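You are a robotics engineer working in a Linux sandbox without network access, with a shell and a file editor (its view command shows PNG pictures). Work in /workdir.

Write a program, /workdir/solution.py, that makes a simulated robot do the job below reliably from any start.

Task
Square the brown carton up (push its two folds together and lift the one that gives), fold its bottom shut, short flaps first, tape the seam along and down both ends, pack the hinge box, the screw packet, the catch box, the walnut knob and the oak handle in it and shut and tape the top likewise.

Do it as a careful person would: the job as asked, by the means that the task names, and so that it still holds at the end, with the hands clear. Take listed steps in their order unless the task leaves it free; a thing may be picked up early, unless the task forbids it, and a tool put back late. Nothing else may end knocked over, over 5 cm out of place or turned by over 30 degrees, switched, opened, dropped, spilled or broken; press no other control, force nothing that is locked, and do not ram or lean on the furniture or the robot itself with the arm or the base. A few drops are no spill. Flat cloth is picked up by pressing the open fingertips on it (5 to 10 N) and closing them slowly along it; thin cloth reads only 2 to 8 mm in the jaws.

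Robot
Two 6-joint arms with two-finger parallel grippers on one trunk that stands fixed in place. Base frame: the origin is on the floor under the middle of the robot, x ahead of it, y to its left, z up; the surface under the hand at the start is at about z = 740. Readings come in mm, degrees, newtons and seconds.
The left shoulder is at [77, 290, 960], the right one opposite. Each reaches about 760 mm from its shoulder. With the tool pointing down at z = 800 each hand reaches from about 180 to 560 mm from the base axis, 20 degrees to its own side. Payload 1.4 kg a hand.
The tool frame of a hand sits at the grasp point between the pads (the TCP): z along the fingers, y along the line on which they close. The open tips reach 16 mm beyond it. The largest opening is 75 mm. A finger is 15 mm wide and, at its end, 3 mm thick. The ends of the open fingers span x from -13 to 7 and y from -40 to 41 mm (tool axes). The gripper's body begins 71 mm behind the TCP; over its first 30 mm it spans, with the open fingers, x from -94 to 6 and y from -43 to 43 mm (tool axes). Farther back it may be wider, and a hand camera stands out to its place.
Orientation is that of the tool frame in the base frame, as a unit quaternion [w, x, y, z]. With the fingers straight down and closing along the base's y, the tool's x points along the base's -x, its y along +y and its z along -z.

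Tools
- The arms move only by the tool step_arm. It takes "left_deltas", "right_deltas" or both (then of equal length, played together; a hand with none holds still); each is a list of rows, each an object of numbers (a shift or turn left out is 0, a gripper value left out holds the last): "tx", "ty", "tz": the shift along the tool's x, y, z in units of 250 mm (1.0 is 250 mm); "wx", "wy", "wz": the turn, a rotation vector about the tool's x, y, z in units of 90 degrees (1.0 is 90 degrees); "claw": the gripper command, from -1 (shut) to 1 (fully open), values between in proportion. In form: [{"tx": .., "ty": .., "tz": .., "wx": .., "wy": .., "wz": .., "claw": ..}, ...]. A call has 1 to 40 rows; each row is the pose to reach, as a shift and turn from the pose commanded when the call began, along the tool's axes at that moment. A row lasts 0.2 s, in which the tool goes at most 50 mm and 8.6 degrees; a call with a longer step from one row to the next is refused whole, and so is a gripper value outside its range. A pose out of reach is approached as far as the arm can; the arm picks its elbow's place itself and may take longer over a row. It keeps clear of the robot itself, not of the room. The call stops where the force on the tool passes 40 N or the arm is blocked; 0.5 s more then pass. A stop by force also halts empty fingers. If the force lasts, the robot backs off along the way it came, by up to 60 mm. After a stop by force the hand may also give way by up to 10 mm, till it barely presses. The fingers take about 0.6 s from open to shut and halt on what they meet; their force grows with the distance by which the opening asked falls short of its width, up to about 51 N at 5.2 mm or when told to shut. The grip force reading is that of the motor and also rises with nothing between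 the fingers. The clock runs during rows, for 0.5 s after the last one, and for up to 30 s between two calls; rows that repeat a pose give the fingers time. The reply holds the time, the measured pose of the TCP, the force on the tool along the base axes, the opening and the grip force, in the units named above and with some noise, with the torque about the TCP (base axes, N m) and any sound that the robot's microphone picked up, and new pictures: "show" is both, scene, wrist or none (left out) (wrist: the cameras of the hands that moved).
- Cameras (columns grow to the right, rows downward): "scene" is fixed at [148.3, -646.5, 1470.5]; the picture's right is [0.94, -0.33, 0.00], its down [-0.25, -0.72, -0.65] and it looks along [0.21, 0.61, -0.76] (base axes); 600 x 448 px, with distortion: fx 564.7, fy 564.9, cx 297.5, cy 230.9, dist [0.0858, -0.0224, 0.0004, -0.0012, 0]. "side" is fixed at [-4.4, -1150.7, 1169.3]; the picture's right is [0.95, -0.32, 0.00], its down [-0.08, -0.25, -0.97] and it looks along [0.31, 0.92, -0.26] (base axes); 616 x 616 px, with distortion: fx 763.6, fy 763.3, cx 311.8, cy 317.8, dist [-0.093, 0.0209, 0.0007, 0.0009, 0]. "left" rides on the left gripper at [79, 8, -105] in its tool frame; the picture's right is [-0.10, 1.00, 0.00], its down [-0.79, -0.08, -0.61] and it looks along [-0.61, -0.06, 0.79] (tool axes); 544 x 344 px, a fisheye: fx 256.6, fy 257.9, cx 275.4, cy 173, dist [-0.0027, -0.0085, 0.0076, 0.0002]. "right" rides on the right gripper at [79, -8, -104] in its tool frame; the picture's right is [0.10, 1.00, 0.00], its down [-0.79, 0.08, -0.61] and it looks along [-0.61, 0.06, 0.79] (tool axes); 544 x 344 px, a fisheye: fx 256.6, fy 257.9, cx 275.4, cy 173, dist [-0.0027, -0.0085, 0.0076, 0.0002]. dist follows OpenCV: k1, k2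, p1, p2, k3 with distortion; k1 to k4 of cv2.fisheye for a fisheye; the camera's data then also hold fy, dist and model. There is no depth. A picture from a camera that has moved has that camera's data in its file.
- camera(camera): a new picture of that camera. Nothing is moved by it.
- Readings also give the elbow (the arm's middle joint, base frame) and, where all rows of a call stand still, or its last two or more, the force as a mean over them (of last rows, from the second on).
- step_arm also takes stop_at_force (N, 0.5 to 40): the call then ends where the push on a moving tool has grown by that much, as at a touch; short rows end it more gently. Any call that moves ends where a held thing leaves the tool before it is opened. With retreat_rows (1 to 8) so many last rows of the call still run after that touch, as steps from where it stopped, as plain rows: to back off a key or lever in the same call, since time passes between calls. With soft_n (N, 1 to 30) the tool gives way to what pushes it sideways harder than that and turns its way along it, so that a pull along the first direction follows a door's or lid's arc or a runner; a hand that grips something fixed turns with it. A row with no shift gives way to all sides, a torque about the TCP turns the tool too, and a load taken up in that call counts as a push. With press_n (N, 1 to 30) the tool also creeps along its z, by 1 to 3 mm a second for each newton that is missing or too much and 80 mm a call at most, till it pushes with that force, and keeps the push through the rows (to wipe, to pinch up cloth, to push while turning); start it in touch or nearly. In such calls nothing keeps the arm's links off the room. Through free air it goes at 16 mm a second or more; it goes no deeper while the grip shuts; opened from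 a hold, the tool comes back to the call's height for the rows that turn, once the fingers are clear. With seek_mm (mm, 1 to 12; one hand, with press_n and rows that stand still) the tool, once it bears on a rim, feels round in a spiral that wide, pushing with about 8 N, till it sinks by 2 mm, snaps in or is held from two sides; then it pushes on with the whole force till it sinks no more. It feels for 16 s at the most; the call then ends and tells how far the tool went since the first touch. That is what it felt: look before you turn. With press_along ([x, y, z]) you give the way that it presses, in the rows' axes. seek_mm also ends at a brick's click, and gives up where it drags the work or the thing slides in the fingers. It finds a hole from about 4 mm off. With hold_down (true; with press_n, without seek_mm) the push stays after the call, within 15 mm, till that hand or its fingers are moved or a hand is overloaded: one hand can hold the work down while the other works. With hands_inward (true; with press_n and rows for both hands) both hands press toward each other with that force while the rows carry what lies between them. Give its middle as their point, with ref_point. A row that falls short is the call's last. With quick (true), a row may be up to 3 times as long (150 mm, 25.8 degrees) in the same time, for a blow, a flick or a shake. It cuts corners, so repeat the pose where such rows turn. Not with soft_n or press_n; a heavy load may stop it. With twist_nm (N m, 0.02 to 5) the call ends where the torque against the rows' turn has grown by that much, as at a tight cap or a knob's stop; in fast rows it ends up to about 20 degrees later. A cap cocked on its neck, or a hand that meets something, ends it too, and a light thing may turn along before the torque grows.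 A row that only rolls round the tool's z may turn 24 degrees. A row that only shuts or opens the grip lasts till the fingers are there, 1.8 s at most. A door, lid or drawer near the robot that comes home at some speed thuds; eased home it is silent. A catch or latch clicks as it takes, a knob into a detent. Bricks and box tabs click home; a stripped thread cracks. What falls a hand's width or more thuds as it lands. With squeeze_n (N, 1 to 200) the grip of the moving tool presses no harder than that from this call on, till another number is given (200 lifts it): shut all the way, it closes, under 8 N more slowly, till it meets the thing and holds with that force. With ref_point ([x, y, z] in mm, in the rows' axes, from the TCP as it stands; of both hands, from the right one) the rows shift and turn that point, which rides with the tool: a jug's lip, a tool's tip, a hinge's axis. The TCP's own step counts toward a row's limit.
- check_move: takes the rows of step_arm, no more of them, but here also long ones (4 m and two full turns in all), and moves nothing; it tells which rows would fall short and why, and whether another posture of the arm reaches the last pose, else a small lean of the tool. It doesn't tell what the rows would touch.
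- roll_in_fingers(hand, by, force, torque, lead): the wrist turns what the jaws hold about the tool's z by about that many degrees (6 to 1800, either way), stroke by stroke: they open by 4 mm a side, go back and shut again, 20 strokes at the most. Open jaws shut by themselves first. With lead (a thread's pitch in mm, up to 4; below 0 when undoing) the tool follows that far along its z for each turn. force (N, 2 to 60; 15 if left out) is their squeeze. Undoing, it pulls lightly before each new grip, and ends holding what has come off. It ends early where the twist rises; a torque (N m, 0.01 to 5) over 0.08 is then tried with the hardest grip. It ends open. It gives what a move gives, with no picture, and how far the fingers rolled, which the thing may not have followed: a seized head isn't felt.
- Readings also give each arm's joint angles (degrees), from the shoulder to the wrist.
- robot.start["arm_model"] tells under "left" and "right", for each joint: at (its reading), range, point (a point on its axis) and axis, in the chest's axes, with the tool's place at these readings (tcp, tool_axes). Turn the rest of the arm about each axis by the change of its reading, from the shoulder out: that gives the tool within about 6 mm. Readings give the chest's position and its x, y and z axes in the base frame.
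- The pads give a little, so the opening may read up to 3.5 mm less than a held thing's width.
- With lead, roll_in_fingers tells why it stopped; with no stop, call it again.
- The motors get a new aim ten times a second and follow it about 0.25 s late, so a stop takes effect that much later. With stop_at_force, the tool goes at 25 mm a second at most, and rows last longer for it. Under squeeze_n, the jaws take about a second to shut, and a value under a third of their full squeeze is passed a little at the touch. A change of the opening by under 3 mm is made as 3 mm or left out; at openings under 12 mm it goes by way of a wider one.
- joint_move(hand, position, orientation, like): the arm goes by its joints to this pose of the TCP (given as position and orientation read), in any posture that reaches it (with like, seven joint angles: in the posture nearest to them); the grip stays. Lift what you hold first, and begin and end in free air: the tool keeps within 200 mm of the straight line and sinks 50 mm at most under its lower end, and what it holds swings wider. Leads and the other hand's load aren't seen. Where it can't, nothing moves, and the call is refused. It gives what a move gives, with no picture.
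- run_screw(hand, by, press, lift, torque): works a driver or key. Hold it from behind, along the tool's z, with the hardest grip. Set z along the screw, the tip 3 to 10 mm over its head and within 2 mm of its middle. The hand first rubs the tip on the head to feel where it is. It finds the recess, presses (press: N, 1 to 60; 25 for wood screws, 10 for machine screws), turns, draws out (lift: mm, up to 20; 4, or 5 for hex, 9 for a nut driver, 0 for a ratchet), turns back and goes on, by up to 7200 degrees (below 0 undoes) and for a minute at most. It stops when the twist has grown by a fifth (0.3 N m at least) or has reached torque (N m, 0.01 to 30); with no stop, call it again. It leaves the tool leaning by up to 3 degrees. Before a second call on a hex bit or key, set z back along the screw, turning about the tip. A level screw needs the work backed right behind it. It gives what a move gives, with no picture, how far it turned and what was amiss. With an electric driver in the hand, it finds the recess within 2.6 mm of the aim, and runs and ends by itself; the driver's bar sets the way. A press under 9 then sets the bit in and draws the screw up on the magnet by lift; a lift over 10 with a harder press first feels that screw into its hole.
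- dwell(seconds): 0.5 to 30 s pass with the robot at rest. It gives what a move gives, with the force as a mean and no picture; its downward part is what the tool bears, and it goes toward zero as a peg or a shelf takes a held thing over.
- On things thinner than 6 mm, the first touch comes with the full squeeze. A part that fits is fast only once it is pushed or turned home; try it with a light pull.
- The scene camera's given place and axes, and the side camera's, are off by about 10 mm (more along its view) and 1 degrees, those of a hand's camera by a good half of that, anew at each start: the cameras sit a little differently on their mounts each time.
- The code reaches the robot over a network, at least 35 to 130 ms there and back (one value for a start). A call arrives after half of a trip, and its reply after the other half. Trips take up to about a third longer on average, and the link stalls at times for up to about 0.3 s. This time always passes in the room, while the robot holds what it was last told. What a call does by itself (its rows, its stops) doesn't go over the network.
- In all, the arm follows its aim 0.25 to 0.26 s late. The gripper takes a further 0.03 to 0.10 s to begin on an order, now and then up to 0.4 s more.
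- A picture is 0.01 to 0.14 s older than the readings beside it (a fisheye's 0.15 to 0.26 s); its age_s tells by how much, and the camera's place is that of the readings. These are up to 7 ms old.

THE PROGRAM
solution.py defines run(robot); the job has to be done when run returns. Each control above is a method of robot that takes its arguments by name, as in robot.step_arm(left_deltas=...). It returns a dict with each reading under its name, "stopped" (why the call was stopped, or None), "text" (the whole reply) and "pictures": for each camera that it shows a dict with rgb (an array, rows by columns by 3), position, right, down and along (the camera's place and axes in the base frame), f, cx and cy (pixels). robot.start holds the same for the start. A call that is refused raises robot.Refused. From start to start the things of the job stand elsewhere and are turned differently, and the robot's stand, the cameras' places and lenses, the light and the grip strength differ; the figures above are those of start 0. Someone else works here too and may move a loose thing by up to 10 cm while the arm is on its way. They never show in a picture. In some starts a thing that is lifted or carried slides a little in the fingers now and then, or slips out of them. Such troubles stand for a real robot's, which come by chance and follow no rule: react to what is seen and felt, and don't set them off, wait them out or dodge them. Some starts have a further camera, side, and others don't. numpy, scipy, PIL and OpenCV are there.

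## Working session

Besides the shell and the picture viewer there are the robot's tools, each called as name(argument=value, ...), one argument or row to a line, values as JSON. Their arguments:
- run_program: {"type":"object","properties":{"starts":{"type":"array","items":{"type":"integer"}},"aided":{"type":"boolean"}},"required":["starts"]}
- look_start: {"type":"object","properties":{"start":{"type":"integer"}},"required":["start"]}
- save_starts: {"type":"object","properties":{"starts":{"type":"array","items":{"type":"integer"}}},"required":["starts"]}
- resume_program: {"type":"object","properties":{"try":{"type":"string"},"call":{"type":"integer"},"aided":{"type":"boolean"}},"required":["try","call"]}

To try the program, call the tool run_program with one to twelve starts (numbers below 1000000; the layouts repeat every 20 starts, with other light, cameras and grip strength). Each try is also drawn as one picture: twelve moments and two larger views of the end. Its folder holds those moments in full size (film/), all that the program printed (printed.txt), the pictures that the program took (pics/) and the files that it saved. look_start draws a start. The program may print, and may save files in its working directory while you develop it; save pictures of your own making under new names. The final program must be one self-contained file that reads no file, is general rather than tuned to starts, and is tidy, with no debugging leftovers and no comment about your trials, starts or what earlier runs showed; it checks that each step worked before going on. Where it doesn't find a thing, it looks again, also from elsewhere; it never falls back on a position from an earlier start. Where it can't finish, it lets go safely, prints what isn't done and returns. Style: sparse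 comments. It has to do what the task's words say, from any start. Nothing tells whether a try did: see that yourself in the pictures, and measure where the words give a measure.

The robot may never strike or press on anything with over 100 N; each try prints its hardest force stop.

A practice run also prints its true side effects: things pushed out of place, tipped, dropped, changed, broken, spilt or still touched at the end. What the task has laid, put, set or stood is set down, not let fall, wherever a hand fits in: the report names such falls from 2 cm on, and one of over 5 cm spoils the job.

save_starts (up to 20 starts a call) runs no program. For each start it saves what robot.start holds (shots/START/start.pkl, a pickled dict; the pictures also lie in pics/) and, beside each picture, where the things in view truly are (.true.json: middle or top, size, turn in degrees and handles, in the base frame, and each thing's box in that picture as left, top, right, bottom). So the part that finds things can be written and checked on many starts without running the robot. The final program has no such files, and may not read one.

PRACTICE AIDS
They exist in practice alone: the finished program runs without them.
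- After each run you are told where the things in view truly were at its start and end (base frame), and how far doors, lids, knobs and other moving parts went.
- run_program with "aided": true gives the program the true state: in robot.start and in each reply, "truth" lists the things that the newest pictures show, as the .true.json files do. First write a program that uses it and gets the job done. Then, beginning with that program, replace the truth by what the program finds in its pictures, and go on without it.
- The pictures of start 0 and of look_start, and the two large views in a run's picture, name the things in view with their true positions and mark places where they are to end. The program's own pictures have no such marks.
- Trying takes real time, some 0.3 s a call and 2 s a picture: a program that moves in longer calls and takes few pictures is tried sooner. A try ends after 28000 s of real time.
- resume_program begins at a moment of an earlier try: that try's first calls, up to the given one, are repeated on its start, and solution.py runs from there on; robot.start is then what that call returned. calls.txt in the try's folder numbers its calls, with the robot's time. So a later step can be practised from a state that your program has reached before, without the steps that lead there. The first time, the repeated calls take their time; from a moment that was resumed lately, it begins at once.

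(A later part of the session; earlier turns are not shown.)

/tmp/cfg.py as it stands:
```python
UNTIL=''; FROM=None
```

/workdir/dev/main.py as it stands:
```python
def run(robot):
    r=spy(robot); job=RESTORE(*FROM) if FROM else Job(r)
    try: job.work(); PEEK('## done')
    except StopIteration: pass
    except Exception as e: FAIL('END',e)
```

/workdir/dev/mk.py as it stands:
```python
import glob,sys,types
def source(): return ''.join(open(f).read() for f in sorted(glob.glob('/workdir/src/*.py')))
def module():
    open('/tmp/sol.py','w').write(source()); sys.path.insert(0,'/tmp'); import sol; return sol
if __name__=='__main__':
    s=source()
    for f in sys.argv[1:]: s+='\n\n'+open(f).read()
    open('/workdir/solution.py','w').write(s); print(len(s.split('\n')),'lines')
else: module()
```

run_program(
  starts=[11,15,16,17,18,25,26,39],
  aided=true,
)

```text
start 11: the program ran to its end; ended at 1094 s after 473 calls; force stops 0; side effects: none; picture: runs/075_start11/film.png
truly, at the start (base frame, mm): brown carton middle [404.0, -106.0, 742.0], turned -79.0 degrees; hinge box middle [568.0, 172.0, 761.0], turned -55.0 degrees; brown carton inside top [363.0, -114.0, 808.0], turned -79.0 degrees; screw packet middle [500.0, 107.0, 763.0], turned -44.0 degrees; catch box middle [434.0, 186.0, 759.0], turned -51.0 degrees; walnut knob middle [498.0, 257.0, 765.0], turned -139.0 degrees; oak handle middle [406.0, 290.0, 760.0], turned -133.0 degrees; brown carton left bottom flap middle [323.0, -91.0, 748.0], turned to 0.0 degrees (shut 90.0, open 0.0); brown carton front bottom flap middle [325.0, -121.0, 742.0], turned to 0.0 degrees (shut 90.0, open 0.0); brown carton back bottom flap middle [350.0, -249.0, 750.0], turned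 to 0.0 degrees (shut 90.0, open 0.0); brown carton left wall middle [399.0, -76.0, 748.0], turned to 2.0 degrees (shut 90.0, open 0.0); brown carton back wall middle [430.0, -233.0, 750.0], turned to 178.0 degrees (shut 90.0, open 0.0); brown carton right bottom flap middle [359.0, -278.0, 744.0], turned to -0.0 degrees (shut 90.0, open 0.0); brown carton right wall middle [435.0, -263.0, 744.0], turned to 2.0 degrees (shut 90.0, open 0.0); brown carton left top flap middle [475.0, -61.0, 748.0], turned to 0.0 degrees (shut 90.0, open 0.0); brown carton front top flap middle [484.0, -90.0, 742.0], turned to 0.0 degrees (shut 90.0, open 0.0)
truly, at the end (base frame, mm): brown carton middle [430.0, -76.0, 790.0], turned -44.0 degrees; hinge box middle [381.0, -135.0, 780.0], turned 45.0 degrees; brown carton inside top [384.0, -123.0, 748.0], turned -44.0 degrees; screw packet middle [413.0, -192.0, 762.0], turned 45.0 degrees; catch box middle [376.0, -154.0, 755.0], turned 45.0 degrees; walnut knob middle [325.0, -96.0, 764.0], turned -90.0 degrees; oak handle middle [363.0, -121.0, 756.0], turned -130.0 degrees; fittings board middle [474.0, 210.0, 744.0], turned -139.0 degrees; brown carton left top flap middle [340.0, -80.0, 834.0], turned to 90.0 degrees (shut 90.0, open 0.0); brown carton left wall middle [316.0, -57.0, 790.0], turned to 87.8 degrees (shut 90.0, open 0.0); brown carton front top flap middle [407.0, -99.0, 838.0], turned to 90.4 degrees (shut 90.0, open 0.0); brown carton left bottom flap middle [340.0, -80.0, 746.0], turned to 89.9 degrees (shut 90.0, open 0.0); brown carton back wall middle [340.0, -175.0, 790.0], turned to 92.2 degrees (shut 90.0, open 0.0); brown carton back top flap middle [363.0, -151.0, 838.0], turned to 90.3 degrees (shut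 90.0, open 0.0); blue tape gun middle [516.0, -577.0, 769.0], turned -16.0 degrees; brown carton front bottom flap middle [407.0, -99.0, 742.0], turned to 90.1 degrees (shut 90.0, open 0.0)
truly, parts that move: brown carton left bottom flap turns from 90 (shut) to 0 (open) degrees: 0 at the start, 0 to 167 on the way, 89.9 at the end; brown carton front bottom flap turns from 90 (shut) to 0 (open) degrees: 0 at the start, -1.5 to 90.7 on the way, 90.1 at the end; brown carton back bottom flap turns from 90 (shut) to 0 (open) degrees: 0 at the start, -18.5 to 90.5 on the way, 90.1 at the end; brown carton left wall turns from 90 (shut) to 0 (open) degrees: 2 at the start, 2 to 135 on the way, 87.8 at the end; brown carton back wall turns from 90 (shut) to 0 (open) degrees: 178 at the start, 45 to 178 on the way, 92.2 at the end; brown carton right bottom flap turns from 90 (shut) to 0 (open) degrees: -0 at the start, -0 to 170.6 on the way, 89.7 at the end; brown carton right wall turns from 90 (shut) to 0 (open) degrees: 2 at the start, 2 to 135 on the way, 87.8 at the end; brown carton left top flap turns from 90 (shut) to 0 (open) degrees: 0 at the start, -3.7 to 142.2 on the way, 90 at the end

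start 15: the program ran to its end; ended at 1078 s after 469 calls; force stops 0; side effects: none; picture: runs/075_start15/film.png
truly, at the start (base frame, mm): brown carton middle [399.0, -125.0, 742.0], turned -77.0 degrees; hinge box middle [341.0, 148.0, 761.0], turned 166.0 degrees; brown carton inside top [358.0, -135.0, 808.0], turned -77.0 degrees; screw packet middle [350.0, 242.0, 763.0], turned 177.0 degrees; catch box middle [451.0, 225.0, 759.0], turned 170.0 degrees; walnut knob middle [450.0, 130.0, 765.0], turned 82.0 degrees; oak handle middle [541.0, 166.0, 760.0], turned 88.0 degrees; fittings board middle [437.0, 181.0, 744.0], turned 82.0 degrees; brown carton left bottom flap middle [317.0, -113.0, 748.0], turned to 0.0 degrees (shut 90.0, open 0.0); brown carton front bottom flap middle [320.0, -144.0, 742.0], turned to 0.0 degrees (shut 90.0, open 0.0); brown carton left wall middle [392.0, -96.0, 748.0], turned to 2.0 degrees (shut 90.0, open 0.0); brown carton back bottom flap middle [349.0, -270.0, 750.0], turned to 0.0 degrees (shut 90.0, open 0.0); brown carton left top flap middle [467.0, -78.0, 748.0], turned to 0.0 degrees (shut 90.0, open 0.0); brown carton back wall middle [429.0, -251.0, 750.0], turned to 178.0 degrees (shut 90.0, open 0.0); brown carton front top flap middle [478.0, -106.0, 742.0], turned to 0.0 degrees (shut 90.0, open 0.0); brown carton right bottom flap middle [360.0, -298.0, 744.0], turned to -0.0 degrees (shut 90.0, open 0.0)
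truly, at the end (base frame, mm): brown carton middle [469.0, -36.0, 790.0], turned -46.0 degrees; hinge box middle [404.0, -85.0, 778.0], turned -147.0 degrees; brown carton inside top [421.0, -82.0, 748.0], turned -46.0 degrees; screw packet middle [454.0, -153.0, 762.0], turned -137.0 degrees; catch box middle [417.0, -116.0, 763.0], turned -136.0 degrees; walnut knob middle [356.0, -42.0, 765.0], turned 145.0 degrees; oak handle middle [404.0, -92.0, 753.0], turned -137.0 degrees; fittings board middle [437.0, 181.0, 744.0], turned 82.0 degrees; blue tape gun middle [415.0, -531.0, 769.0], turned -16.0 degrees; brown carton left wall middle [355.0, -14.0, 790.0], turned to 88.3 degrees (shut 90.0, open 0.0); brown carton left top flap middle [379.0, -37.0, 834.0], turned to 90.1 degrees (shut 90.0, open 0.0); brown carton front top flap middle [445.0, -59.0, 838.0], turned to 90.4 degrees (shut 90.0, open 0.0); brown carton left bottom flap middle [379.0, -37.0, 746.0], turned to 90.4 degrees (shut 90.0, open 0.0); brown carton back top flap middle [400.0, -108.0, 838.0], turned to 90.3 degrees (shut 90.0, open 0.0); brown carton front bottom flap middle [445.0, -59.0, 742.0], turned to 90.2 degrees (shut 90.0, open 0.0)
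truly, parts that move: brown carton left bottom flap turns from 90 (shut) to 0 (open) degrees: 0 at the start, 0 to 166 on the way, 90.4 at the end; brown carton front bottom flap turns from 90 (shut) to 0 (open) degrees: 0 at the start, -1.5 to 90.9 on the way, 90.2 at the end; brown carton left wall turns from 90 (shut) to 0 (open) degrees: 2 at the start, 2 to 135 on the way, 88.3 at the end; brown carton back bottom flap turns from 90 (shut) to 0 (open) degrees: 0 at the start, -20.1 to 90.9 on the way, 90.2 at the end; brown carton left top flap turns from 90 (shut) to 0 (open) degrees: 0 at the start, -4.2 to 145.7 on the way, 90.1 at the end; brown carton back wall turns from 90 (shut) to 0 (open) degrees: 178 at the start, 45 to 178 on the way, 91.7 at the end; brown carton front top flap turns from 90 (shut) to 0 (open) degrees: 0 at the start, -14 to 90.4 on the way, 90.4 at the end; brown carton right bottom flap turns from 90 (shut) to 0 (open) degrees: -0 at the start, -0 to 166.3 on the way, 89.9 at the end
FAILED 319 pack the catch box the catch box is not under the hand

start 16: the program ran to its end; ended at 1251 s after 540 calls; force stops 1, the hardest at 40 N; side effects: none; picture: runs/075_start16/film.png
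truly, at the start (base frame, mm): brown carton middle [290.0, -52.0, 742.0], turned -91.0 degrees; hinge box middle [481.0, 255.0, 761.0], turned -10.0 degrees; brown carton inside top [248.0, -51.0, 808.0], turned -91.0 degrees; screw packet middle [478.0, 161.0, 763.0], turned 1.0 degrees; catch box middle [376.0, 171.0, 759.0], turned -6.0 degrees; walnut knob middle [371.0, 266.0, 765.0], turned -94.0 degrees; oak handle middle [283.0, 225.0, 760.0], turned -88.0 degrees; fittings board middle [387.0, 216.0, 744.0], turned -94.0 degrees; brown carton left wall middle [291.0, -22.0, 748.0], turned to 2.0 degrees (shut 90.0, open 0.0); brown carton left bottom flap middle [214.0, -20.0, 748.0], turned to 0.0 degrees (shut 90.0, open 0.0); brown carton front bottom flap middle [209.0, -50.0, 742.0], turned to 0.0 degrees (shut 90.0, open 0.0); brown carton back wall middle [288.0, -182.0, 750.0], turned to 178.0 degrees (shut 90.0, open 0.0); brown carton back bottom flap middle [207.0, -180.0, 750.0], turned to 0.0 degrees (shut 90.0, open 0.0); brown carton left top flap middle [368.0, -23.0, 748.0], turned to 0.0 degrees (shut 90.0, open 0.0); brown carton front top flap middle [372.0, -53.0, 742.0], turned to 0.0 degrees (shut 90.0, open 0.0); brown carton right wall middle [288.0, -212.0, 744.0], turned to 2.0 degrees (shut 90.0, open 0.0)
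truly, at the end (base frame, mm): brown carton middle [472.0, -26.0, 790.0], turned -47.0 degrees; hinge box middle [396.0, -55.0, 767.0], turned 52.0 degrees; brown carton inside top [423.0, -72.0, 748.0], turned -47.0 degrees; screw packet middle [452.0, -135.0, 762.0], turned 42.0 degrees; catch box middle [426.0, -109.0, 762.0], turned 42.0 degrees; walnut knob middle [360.0, -32.0, 764.0], turned -43.0 degrees; oak handle middle [409.0, -84.0, 753.0], turned 39.0 degrees; fittings board middle [388.0, 216.0, 744.0], turned -94.0 degrees; blue tape gun middle [390.0, -450.0, 769.0], turned -4.0 degrees; brown carton left wall middle [359.0, -3.0, 790.0], turned to 87.2 degrees (shut 90.0, open 0.0); brown carton left top flap middle [383.0, -26.0, 834.0], turned to 90.0 degrees (shut 90.0, open 0.0); brown carton front top flap middle [448.0, -49.0, 838.0], turned to 90.4 degrees (shut 90.0, open 0.0); brown carton left bottom flap middle [383.0, -26.0, 746.0], turned to 89.8 degrees (shut 90.0, open 0.0); brown carton back top flap middle [403.0, -99.0, 838.0], turned to 90.3 degrees (shut 90.0, open 0.0); brown carton front bottom flap middle [448.0, -49.0, 742.0], turned to 90.1 degrees (shut 90.0, open 0.0); brown carton back wall middle [378.0, -122.0, 790.0], turned to 92.8 degrees (shut 90.0, open 0.0)
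truly, parts that move: brown carton left wall turns from 90 (shut) to 0 (open) degrees: 2 at the start, 2 to 135 on the way, 87.2 at the end; brown carton left bottom flap turns from 90 (shut) to 0 (open) degrees: 0 at the start, 0 to 166.1 on the way, 89.8 at the end; brown carton front bottom flap turns from 90 (shut) to 0 (open) degrees: 0 at the start, 0 to 90.7 on the way, 90.1 at the end; brown carton back wall turns from 90 (shut) to 0 (open) degrees: 178 at the start, 45 to 178 on the way, 92.8 at the end; brown carton back bottom flap turns from 90 (shut) to 0 (open) degrees: 0 at the start, -8.3 to 90.7 on the way, 90.1 at the end; brown carton left top flap turns from 90 (shut) to 0 (open) degrees: 0 at the start, -1.8 to 145.5 on the way, 90 at the end; brown carton front top flap turns from 90 (shut) to 0 (open) degrees: 0 at the start, -8.8 to 90.4 on the way, 90.4 at the end; brown carton right wall turns from 90 (shut) to 0 (open) degrees: 2 at the start, 2 to 135 on the way, 87.2 at the end
FAILED 190 tape the bottom a move ended early: stopped in row 5 (left hand): the force 
FAILED 305 turn the top up what the left hand held slipped out

start 17: the program ran to its end; ended at 1823 s after 808 calls; force stops 5, the hardest at 54 N; side effects: none; picture: runs/075_start17/film.png
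truly, at the start (base frame, mm): brown carton middle [422.0, -147.0, 742.0], turned -100.0 degrees; hinge box middle [694.0, 85.0, 761.0], turned -89.0 degrees; brown carton inside top [380.0, -140.0, 808.0], turned -100.0 degrees; screw packet middle [601.0, 69.0, 763.0], turned -78.0 degrees; catch box middle [591.0, 172.0, 759.0], turned -85.0 degrees; walnut knob middle [683.0, 195.0, 765.0], turned -173.0 degrees; oak handle middle [625.0, 274.0, 760.0], turned -167.0 degrees; brown carton left bottom flap middle [350.0, -104.0, 748.0], turned to 0.0 degrees (shut 90.0, open 0.0); brown carton front bottom flap middle [341.0, -133.0, 742.0], turned to 0.0 degrees (shut 90.0, open 0.0); brown carton left wall middle [427.0, -118.0, 748.0], turned to 2.0 degrees (shut 90.0, open 0.0); brown carton back bottom flap middle [319.0, -261.0, 750.0], turned to 0.0 degrees (shut 90.0, open 0.0); brown carton right bottom flap middle [317.0, -291.0, 744.0], turned to -0.0 degrees (shut 90.0, open 0.0); brown carton back wall middle [399.0, -275.0, 750.0], turned to 178.0 degrees (shut 90.0, open 0.0); brown carton left top flap middle [503.0, -131.0, 748.0], turned to 0.0 degrees (shut 90.0, open 0.0); brown carton front top flap middle [502.0, -161.0, 742.0], turned to 0.0 degrees (shut 90.0, open 0.0); brown carton right wall middle [394.0, -305.0, 744.0], turned to 2.0 degrees (shut 90.0, open 0.0)
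truly, at the end (base frame, mm): brown carton middle [500.0, -106.0, 790.0], turned -43.0 degrees; hinge box middle [420.0, -136.0, 768.0], turned 47.0 degrees; brown carton inside top [454.0, -154.0, 748.0], turned -43.0 degrees; screw packet middle [485.0, -227.0, 762.0], turned 40.0 degrees; catch box middle [427.0, -169.0, 760.0], turned 45.0 degrees; oak handle middle [454.0, -182.0, 756.0], turned -136.0 degrees; brown carton back top flap middle [419.0, -201.0, 870.0], turned to 15.8 degrees (shut 90.0, open 0.0); brown carton front top flap middle [500.0, -105.0, 871.0], turned to -1.6 degrees (shut 90.0, open 0.0); brown carton left top flap middle [410.0, -111.0, 841.0], turned to 78.8 degrees (shut 90.0, open 0.0); brown carton right top flap middle [501.0, -201.0, 835.0], turned to 88.5 degrees (shut 90.0, open 0.0); brown carton back wall middle [413.0, -207.0, 790.0], turned to 93.0 degrees (shut 90.0, open 0.0); brown carton left wall middle [386.0, -90.0, 790.0], turned to 87.0 degrees (shut 90.0, open 0.0); brown carton right wall middle [526.0, -223.0, 790.0], turned to 87.0 degrees (shut 90.0, open 0.0); brown carton back bottom flap middle [435.0, -183.0, 742.0], turned to 90.1 degrees (shut 90.0, open 0.0); brown carton left bottom flap middle [411.0, -112.0, 746.0], turned to 89.8 degrees (shut 90.0, open 0.0); brown carton right bottom flap middle [501.0, -201.0, 746.0], turned to 89.8 degrees (shut 90.0, open 0.0)
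truly, parts that move: brown carton left bottom flap turns from 90 (shut) to 0 (open) degrees: 0 at the start, 0 to 168 on the way, 89.8 at the end; brown carton front bottom flap turns from 90 (shut) to 0 (open) degrees: 0 at the start, -1.5 to 90.7 on the way, 90.1 at the end; brown carton left wall turns from 90 (shut) to 0 (open) degrees: 2 at the start, 2 to 135 on the way, 87 at the end; brown carton back bottom flap turns from 90 (shut) to 0 (open) degrees: 0 at the start, -13.8 to 90.7 on the way, 90.1 at the end; brown carton right bottom flap turns from 90 (shut) to 0 (open) degrees: -0 at the start, -0 to 170.8 on the way, 89.8 at the end; brown carton back wall turns from 90 (shut) to 0 (open) degrees: 178 at the start, 45 to 178 on the way, 93 at the end; brown carton left top flap turns from 90 (shut) to 0 (open) degrees: 0 at the start, -3.2 to 131.7 on the way, 78.8 at the end; brown carton front top flap turns from 90 (shut) to 0 (open) degrees: 0 at the start, -13.2 to 4.2 on the way, -1.6 at the end
FAILED 419 turn the top up a move ended early: out of reach
FAILED 435 pack the screw packet the screw packet is not under the hand
FAILED 502 pack the oak handle the oak handle is not under the hand
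FAILED 523 pack the oak handle the oak handle is not under the hand
FAILED 544 pack the oak handle the oak handle is not under the hand
FAILED 670 fold the long top flaps a move ended early: stopped in row 20 (right hand): the forc
FAILED 691 fold the long top flaps a move ended early: stopped in row 19 (right hand): the forc
FAILED 712 fold the long top flaps a move ended early: stopped in row 21 (right hand): the forc
FAILED 752 fold the long top flaps a move ended early: stopped in row 22 (right hand): the forc
FAILED 773 fold the long top flaps a move ended early: stopped in row 21 (right hand): the forc
FAILED 807 END could not fold the long top flaps

start 18: the program ran to its end; ended at 1006 s after 416 calls; force stops 0; side effects: none; picture: runs/075_start18/film.png
truly, at the start (base frame, mm): hinge box middle [442.0, 192.0, 761.0], turned 162.0 degrees; brown carton inside top [432.0, -149.0, 808.0], turned -87.0 degrees; screw packet middle [457.0, 285.0, 763.0], turned 173.0 degrees; catch box middle [557.0, 261.0, 759.0], turned 166.0 degrees; walnut knob middle [549.0, 167.0, 765.0], turned 78.0 degrees; oak handle middle [642.0, 196.0, 760.0], turned 84.0 degrees; brown carton left bottom flap middle [395.0, -121.0, 748.0], turned to 0.0 degrees (shut 90.0, open 0.0); brown carton front bottom flap middle [392.0, -151.0, 742.0], turned to 0.0 degrees (shut 90.0, open 0.0); brown carton left wall middle [472.0, -117.0, 748.0], turned to 2.0 degrees (shut 90.0, open 0.0); brown carton back bottom flap middle [399.0, -281.0, 750.0], turned to 0.0 degrees (shut 90.0, open 0.0); fittings board middle [540.0, 218.0, 744.0], turned 78.0 degrees; brown carton right bottom flap middle [404.0, -310.0, 744.0], turned to -0.0 degrees (shut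 90.0, open 0.0); brown carton back wall middle [480.0, -276.0, 750.0], turned to 178.0 degrees (shut 90.0, open 0.0); brown carton left top flap middle [549.0, -113.0, 748.0], turned to 0.0 degrees (shut 90.0, open 0.0); brown carton right wall middle [482.0, -307.0, 744.0], turned to 2.0 degrees (shut 90.0, open 0.0); brown carton front top flap middle [555.0, -143.0, 742.0], turned to 0.0 degrees (shut 90.0, open 0.0)
truly, at the end (base frame, mm): brown carton middle [464.0, -29.0, 790.0], turned -44.0 degrees; hinge box middle [442.0, 192.0, 761.0], turned 162.0 degrees; brown carton inside top [418.0, -77.0, 748.0], turned -44.0 degrees; screw packet middle [455.0, -148.0, 764.0], turned -133.0 degrees; catch box middle [557.0, 262.0, 759.0], turned 165.0 degrees; walnut knob middle [358.0, -50.0, 767.0], turned 137.0 degrees; oak handle middle [594.0, 248.0, 760.0], turned 75.0 degrees; fittings board middle [540.0, 218.0, 744.0], turned 78.0 degrees; brown carton front top flap middle [466.0, -27.0, 871.0], turned to -4.9 degrees (shut 90.0, open 0.0); brown carton left top flap middle [350.0, -12.0, 867.0], turned to -1.5 degrees (shut 90.0, open 0.0); brown carton left wall middle [350.0, -12.0, 790.0], turned to 87.1 degrees (shut 90.0, open 0.0); brown carton front bottom flap middle [441.0, -53.0, 742.0], turned to 90.5 degrees (shut 90.0, open 0.0); brown carton left bottom flap middle [375.0, -34.0, 749.0], turned to 95.5 degrees (shut 90.0, open 0.0); brown carton right top flap middle [490.0, -147.0, 867.0], turned to 0.4 degrees (shut 90.0, open 0.0); blue tape gun middle [513.0, -526.0, 769.0], turned 31.0 degrees; brown carton right bottom flap middle [465.0, -125.0, 747.0], turned to 93.0 degrees (shut 90.0, open 0.0)
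truly, parts that move: brown carton left bottom flap turns from 90 (shut) to 0 (open) degrees: 0 at the start, 0 to 166.6 on the way, 95.5 at the end; brown carton front bottom flap turns from 90 (shut) to 0 (open) degrees: 0 at the start, -1.5 to 90.7 on the way, 90.5 at the end; brown carton left wall turns from 90 (shut) to 0 (open) degrees: 2 at the start, 2 to 135 on the way, 87.1 at the end; brown carton back bottom flap turns from 90 (shut) to 0 (open) degrees: 0 at the start, -18.6 to 90.7 on the way, 90.5 at the end; brown carton right bottom flap turns from 90 (shut) to 0 (open) degrees: -0 at the start, -0 to 167.8 on the way, 93 at the end; brown carton back wall turns from 90 (shut) to 0 (open) degrees: 178 at the start, 45 to 178 on the way, 92.9 at the end; brown carton left top flap turns from 90 (shut) to 0 (open) degrees: 0 at the start, -1.8 to 1.3 on the way, -1.5 at the end; brown carton right wall turns from 90 (shut) to 0 (open) degrees: 2 at the start, 2 to 135 on the way, 87.1 at the end
FAILED 303 pack the oak handle the oak handle is not between the fingers
FAILED 331 pack the oak handle what the left hand held slipped out
FAILED 356 pack the oak handle the oak handle is not under the hand
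FAILED 377 pack the oak handle a pose is out of the left arm's reach
FAILED 398 pack the oak handle the oak handle is not under the hand
FAILED 415 END could not pack the oak handle

start 25: the program ran to its end; ended at 791 s after 403 calls; force stops 0; side effects: none; picture: runs/075_start25/film.png
truly, at the start (base frame, mm): brown carton middle [418.0, -114.0, 742.0], turned -79.0 degrees; hinge box middle [352.0, 194.0, 761.0], turned -130.0 degrees; brown carton inside top [377.0, -123.0, 808.0], turned -79.0 degrees; screw packet middle [272.0, 243.0, 763.0], turned -119.0 degrees; catch box middle [332.0, 327.0, 759.0], turned -126.0 degrees; walnut knob middle [416.0, 284.0, 765.0], turned 146.0 degrees; oak handle middle [425.0, 381.0, 760.0], turned 152.0 degrees; brown carton left bottom flap middle [336.0, -100.0, 748.0], turned to 0.0 degrees (shut 90.0, open 0.0); brown carton front bottom flap middle [339.0, -130.0, 742.0], turned to 0.0 degrees (shut 90.0, open 0.0); brown carton left wall middle [412.0, -85.0, 748.0], turned to 2.0 degrees (shut 90.0, open 0.0); fittings board middle [365.0, 295.0, 744.0], turned 146.0 degrees; brown carton left top flap middle [488.0, -69.0, 748.0], turned to 0.0 degrees (shut 90.0, open 0.0); brown carton back bottom flap middle [364.0, -258.0, 750.0], turned to 0.0 degrees (shut 90.0, open 0.0); brown carton front top flap middle [498.0, -98.0, 742.0], turned to 0.0 degrees (shut 90.0, open 0.0); brown carton back wall middle [444.0, -242.0, 750.0], turned to 178.0 degrees (shut 90.0, open 0.0); brown carton right bottom flap middle [374.0, -287.0, 744.0], turned to -0.0 degrees (shut 90.0, open 0.0)
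truly, at the end (base frame, mm): brown carton middle [269.0, -2.0, 854.0], turned -15.0 degrees; hinge box middle [352.0, 194.0, 761.0], turned -130.0 degrees; brown carton inside top [286.0, 62.0, 896.0], turned -15.0 degrees; screw packet middle [272.0, 243.0, 763.0], turned -119.0 degrees; catch box middle [332.0, 327.0, 759.0], turned -126.0 degrees; walnut knob middle [416.0, 284.0, 765.0], turned 146.0 degrees; oak handle middle [425.0, 381.0, 760.0], turned 152.0 degrees; brown carton right bottom flap middle [351.0, 46.0, 892.0], turned to 100.3 degrees (shut 90.0, open 0.0); brown carton front bottom flap middle [278.0, 30.0, 902.0], turned to 90.7 degrees (shut 90.0, open 0.0); brown carton back bottom flap middle [299.0, 94.0, 902.0], turned to 90.7 degrees (shut 90.0, open 0.0); brown carton right wall middle [382.0, 37.0, 854.0], turned to 88.3 degrees (shut 90.0, open 0.0); brown carton left bottom flap middle [226.0, 78.0, 893.0], turned to 99.5 degrees (shut 90.0, open 0.0); brown carton back wall middle [307.0, 126.0, 854.0], turned to 91.7 degrees (shut 90.0, open 0.0); brown carton right top flap middle [382.0, 37.0, 777.0], turned to 0.0 degrees (shut 90.0, open 0.0); brown carton left wall middle [195.0, 87.0, 854.0], turned to 88.3 degrees (shut 90.0, open 0.0); brown carton front top flap middle [269.0, -2.0, 773.0], turned to -0.3 degrees (shut 90.0, open 0.0)
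truly, parts that move: brown carton left bottom flap turns from 90 (shut) to 0 (open) degrees: 0 at the start, 0 to 166.7 on the way, 99.5 at the end; brown carton front bottom flap turns from 90 (shut) to 0 (open) degrees: 0 at the start, 0 to 90.8 on the way, 90.7 at the end; brown carton left wall turns from 90 (shut) to 0 (open) degrees: 2 at the start, 2 to 135 on the way, 88.3 at the end; brown carton left top flap turns from 90 (shut) to 0 (open) degrees: 0 at the start, 0 to 4.2 on the way, 1.1 at the end; brown carton back bottom flap turns from 90 (shut) to 0 (open) degrees: 0 at the start, -15 to 90.9 on the way, 90.7 at the end; brown carton front top flap turns from 90 (shut) to 0 (open) degrees: 0 at the start, -0.5 to 0.6 on the way, -0.3 at the end; brown carton back wall turns from 90 (shut) to 0 (open) degrees: 178 at the start, 45 to 178 on the way, 91.7 at the end; brown carton right bottom flap turns from 90 (shut) to 0 (open) degrees: -0 at the start, -0 to 168 on the way, 100.3 at the end
FAILED 115 turn the bottom up a move ended early: out of reach
FAILED 233 check the bottom tape the carton does not rest as it should
FAILED 245 find the carton again the carton was not found
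FAILED 257 find the carton again the carton was not found
FAILED 269 find the carton again the carton was not found
FAILED 281 find the carton again the carton was not found
FAILED 293 find the carton again the carton was not found
FAILED 305 find the carton again the carton was not found
FAILED 317 find the carton again the carton was not found
FAILED 329 find the carton again the carton was not found
FAILED 341 find the carton again the carton was not found
FAILED 353 find the carton again the carton was not found
FAILED 365 find the carton again the carton was not found
FAILED 377 find the carton again the carton was not found
FAILED 389 find the carton again the carton was not found
FAILED 401 find the carton again the carton was not found
FAILED 402 END could not find the carton again

start 26: the program ran to its end; ended at 1024 s after 455 calls; force stops 0; side effects: none; picture: runs/075_start26/film.png
truly, at the start (base frame, mm): brown carton middle [455.0, -164.0, 742.0], turned -58.0 degrees; hinge box middle [527.0, 140.0, 761.0], turned -55.0 degrees; brown carton inside top [419.0, -186.0, 808.0], turned -58.0 degrees; screw packet middle [460.0, 74.0, 763.0], turned -44.0 degrees; catch box middle [393.0, 153.0, 759.0], turned -51.0 degrees; walnut knob middle [456.0, 224.0, 765.0], turned -139.0 degrees; oak handle middle [364.0, 256.0, 760.0], turned -133.0 degrees; brown carton left bottom flap middle [373.0, -180.0, 748.0], turned to 0.0 degrees (shut 90.0, open 0.0); brown carton front bottom flap middle [386.0, -207.0, 742.0], turned to 0.0 degrees (shut 90.0, open 0.0); brown carton left wall middle [439.0, -138.0, 748.0], turned to 2.0 degrees (shut 90.0, open 0.0); brown carton left top flap middle [505.0, -97.0, 748.0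], turned to 0.0 degrees (shut 90.0, open 0.0); fittings board middle [433.0, 177.0, 744.0], turned -139.0 degrees; brown carton front top flap middle [524.0, -121.0, 742.0], turned to 0.0 degrees (shut 90.0, open 0.0); brown carton back bottom flap middle [455.0, -317.0, 750.0], turned to 0.0 degrees (shut 90.0, open 0.0); brown carton back wall middle [524.0, -274.0, 750.0], turned to 178.0 degrees (shut 90.0, open 0.0); brown carton right bottom flap middle [474.0, -341.0, 744.0], turned to -0.0 degrees (shut 90.0, open 0.0)
truly, at the end (base frame, mm): brown carton middle [464.0, -35.0, 790.0], turned -45.0 degrees; hinge box middle [399.0, -86.0, 778.0], turned 33.0 degrees; brown carton inside top [417.0, -82.0, 748.0], turned -45.0 degrees; screw packet middle [448.0, -152.0, 762.0], turned 40.0 degrees; catch box middle [411.0, -116.0, 763.0], turned 45.0 degrees; walnut knob middle [354.0, -51.0, 764.0], turned -87.0 degrees; oak handle middle [398.0, -92.0, 753.0], turned -135.0 degrees; fittings board middle [433.0, 177.0, 744.0], turned -139.0 degrees; brown carton left wall middle [350.0, -16.0, 790.0], turned to 87.5 degrees (shut 90.0, open 0.0); brown carton left top flap middle [374.0, -38.0, 834.0], turned to 90.0 degrees (shut 90.0, open 0.0); blue tape gun middle [472.0, -496.0, 769.0], turned 30.0 degrees; brown carton front top flap middle [440.0, -59.0, 838.0], turned to 90.4 degrees (shut 90.0, open 0.0); brown carton left bottom flap middle [374.0, -38.0, 746.0], turned to 89.8 degrees (shut 90.0, open 0.0); brown carton back top flap middle [397.0, -110.0, 838.0], turned to 90.3 degrees (shut 90.0, open 0.0); brown carton front bottom flap middle [440.0, -59.0, 742.0], turned to 90.2 degrees (shut 90.0, open 0.0)
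truly, parts that move: brown carton left bottom flap turns from 90 (shut) to 0 (open) degrees: 0 at the start, 0 to 167.9 on the way, 89.8 at the end; brown carton front bottom flap turns from 90 (shut) to 0 (open) degrees: 0 at the start, -1.3 to 90.7 on the way, 90.2 at the end; brown carton left wall turns from 90 (shut) to 0 (open) degrees: 2 at the start, 2 to 135 on the way, 87.5 at the end; brown carton left top flap turns from 90 (shut) to 0 (open) degrees: 0 at the start, -3.6 to 143.4 on the way, 90 at the end; brown carton front top flap turns from 90 (shut) to 0 (open) degrees: 0 at the start, -14.2 to 90.4 on the way, 90.4 at the end; brown carton back bottom flap turns from 90 (shut) to 0 (open) degrees: 0 at the start, -24.5 to 90.7 on the way, 90.2 at the end; brown carton back wall turns from 90 (shut) to 0 (open) degrees: 178 at the start, 45 to 178 on the way, 92.5 at the end; brown carton right bottom flap turns from 90 (shut) to 0 (open) degrees: -0 at the start, -0 to 169.9 on the way, 89.8 at the end

start 39: the program ran to its end; ended at 1020 s after 453 calls; force stops 0; side effects: none; picture: runs/075_start39/film.png
truly, at the start (base frame, mm): brown carton middle [367.0, -166.0, 742.0], turned -84.0 degrees; hinge box middle [389.0, 268.0, 761.0], turned 74.0 degrees; brown carton inside top [325.0, -171.0, 808.0], turned -84.0 degrees; screw packet middle [482.0, 256.0, 763.0], turned 85.0 degrees; catch box middle [463.0, 155.0, 759.0], turned 78.0 degrees; walnut knob middle [368.0, 159.0, 765.0], turned -10.0 degrees; oak handle middle [401.0, 68.0, 760.0], turned -4.0 degrees; brown carton left wall middle [364.0, -137.0, 748.0], turned to 2.0 degrees (shut 90.0, open 0.0); brown carton left bottom flap middle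 [287.0, -145.0, 748.0], turned to 0.0 degrees (shut 90.0, open 0.0); brown carton front bottom flap middle [286.0, -175.0, 742.0], turned to 0.0 degrees (shut 90.0, open 0.0); brown carton left top flap middle [441.0, -128.0, 748.0], turned to 0.0 degrees (shut 90.0, open 0.0); brown carton back wall middle [381.0, -296.0, 750.0], turned to 178.0 degrees (shut 90.0, open 0.0); brown carton front top flap middle [448.0, -158.0, 742.0], turned to 0.0 degrees (shut 90.0, open 0.0); brown carton back bottom flap middle [300.0, -305.0, 750.0], turned to 0.0 degrees (shut 90.0, open 0.0); brown carton back top flap middle [462.0, -287.0, 750.0], turned to 0.0 degrees (shut 90.0, open 0.0); brown carton right wall middle [384.0, -326.0, 744.0], turned to 2.0 degrees (shut 90.0, open 0.0)
truly, at the end (base frame, mm): brown carton middle [422.0, -86.0, 790.0], turned -43.0 degrees; hinge box middle [374.0, -146.0, 780.0], turned 48.0 degrees; brown carton inside top [377.0, -135.0, 748.0], turned -43.0 degrees; screw packet middle [407.0, -213.0, 762.0], turned -133.0 degrees; catch box middle [369.0, -165.0, 755.0], turned -133.0 degrees; walnut knob middle [315.0, -103.0, 764.0], turned 54.0 degrees; oak handle middle [356.0, -132.0, 756.0], turned 50.0 degrees; fittings board middle [419.0, 171.0, 744.0], turned -10.0 degrees; blue tape gun middle [442.0, -564.0, 769.0], turned -18.0 degrees; brown carton left top flap middle [333.0, -92.0, 834.0], turned to 90.0 degrees (shut 90.0, open 0.0); brown carton left wall middle [308.0, -71.0, 790.0], turned to 87.6 degrees (shut 90.0, open 0.0); brown carton back wall middle [335.0, -187.0, 790.0], turned to 92.4 degrees (shut 90.0, open 0.0); brown carton front top flap middle [400.0, -110.0, 838.0], turned to 90.4 degrees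 (shut 90.0, open 0.0); brown carton back top flap middle [358.0, -163.0, 838.0], turned to 90.3 degrees (shut 90.0, open 0.0); brown carton left bottom flap middle [333.0, -92.0, 746.0], turned to 90.0 degrees (shut 90.0, open 0.0); brown carton right top flap middle [425.0, -181.0, 834.0], turned to 90.1 degrees (shut 90.0, open 0.0)
truly, parts that move: brown carton left wall turns from 90 (shut) to 0 (open) degrees: 2 at the start, 2 to 135 on the way, 87.6 at the end; brown carton left bottom flap turns from 90 (shut) to 0 (open) degrees: 0 at the start, 0 to 165.8 on the way, 90 at the end; brown carton front bottom flap turns from 90 (shut) to 0 (open) degrees: 0 at the start, -1.3 to 90.8 on the way, 90.2 at the end; brown carton left top flap turns from 90 (shut) to 0 (open) degrees: 0 at the start, -3.5 to 143.5 on the way, 90 at the end; brown carton back wall turns from 90 (shut) to 0 (open) degrees: 178 at the start, 45 to 178 on the way, 92.4 at the end; brown carton front top flap turns from 90 (shut) to 0 (open) degrees: 0 at the start, -12.2 to 90.4 on the way, 90.4 at the end; brown carton back bottom flap turns from 90 (shut) to 0 (open) degrees: 0 at the start, -15.6 to 90.8 on the way, 90.2 at the end; brown carton back top flap turns from 90 (shut) to 0 (open) degrees: 0 at the start, -1.5 to 90.4 on the way, 90.3 at the end
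```

```bash
cd /workdir && ls runs | tail -20 && wc -l src/*.py && cat dev/l.sh dev/b.sh
```

```text
071_start39
071_start4
072_start4
073_start11
073_start12
073_start15
073_start16
073_start17
073_start18
073_start25
073_start29
074_start11
075_start11
075_start15
075_start16
075_start17
075_start18
075_start25
075_start26
075_start39
   67 src/10_geometry.py
   83 src/20_arm.py
  185 src/30_view.py
  113 src/40_fit.py
  111 src/45_shapes.py
  274 src/50_rig.py
  334 src/60_survey.py
  121 src/70_moves.py
  654 src/80_job.py
 1942 total
#!/bin/bash
# l.sh run [from-label] [width]
sed -n "/${2:-.}/,\$p" /workdir/runs/$1/log.txt | sed -E 's/ +/ /g; s/\[ /[/g; s/ \]/]/g; s/([0-9])\. /\1 /g; s/([0-9])\.\]/\1]/g; s/[a-z]{2}-?[0-9]+\? //g; s/[bflr][bt]-?[0-2] //g; s/np.float64//g' | cut -c1-${3:-170}
#!/bin/bash
# b.sh [until] [run call]
cd /workdir
if [ -n "$2" ]; then echo "UNTIL='$1'; FROM=('$2','$3')" > /tmp/cfg.py; grep "^$3 ##" runs/$2/log.txt; else echo "UNTIL='$1'; FROM=None" > /tmp/cfg.py; fi
python3 dev/mk.py dev/spy.py /tmp/cfg.py dev/main.py && python3 -m py_compile solution.py
```

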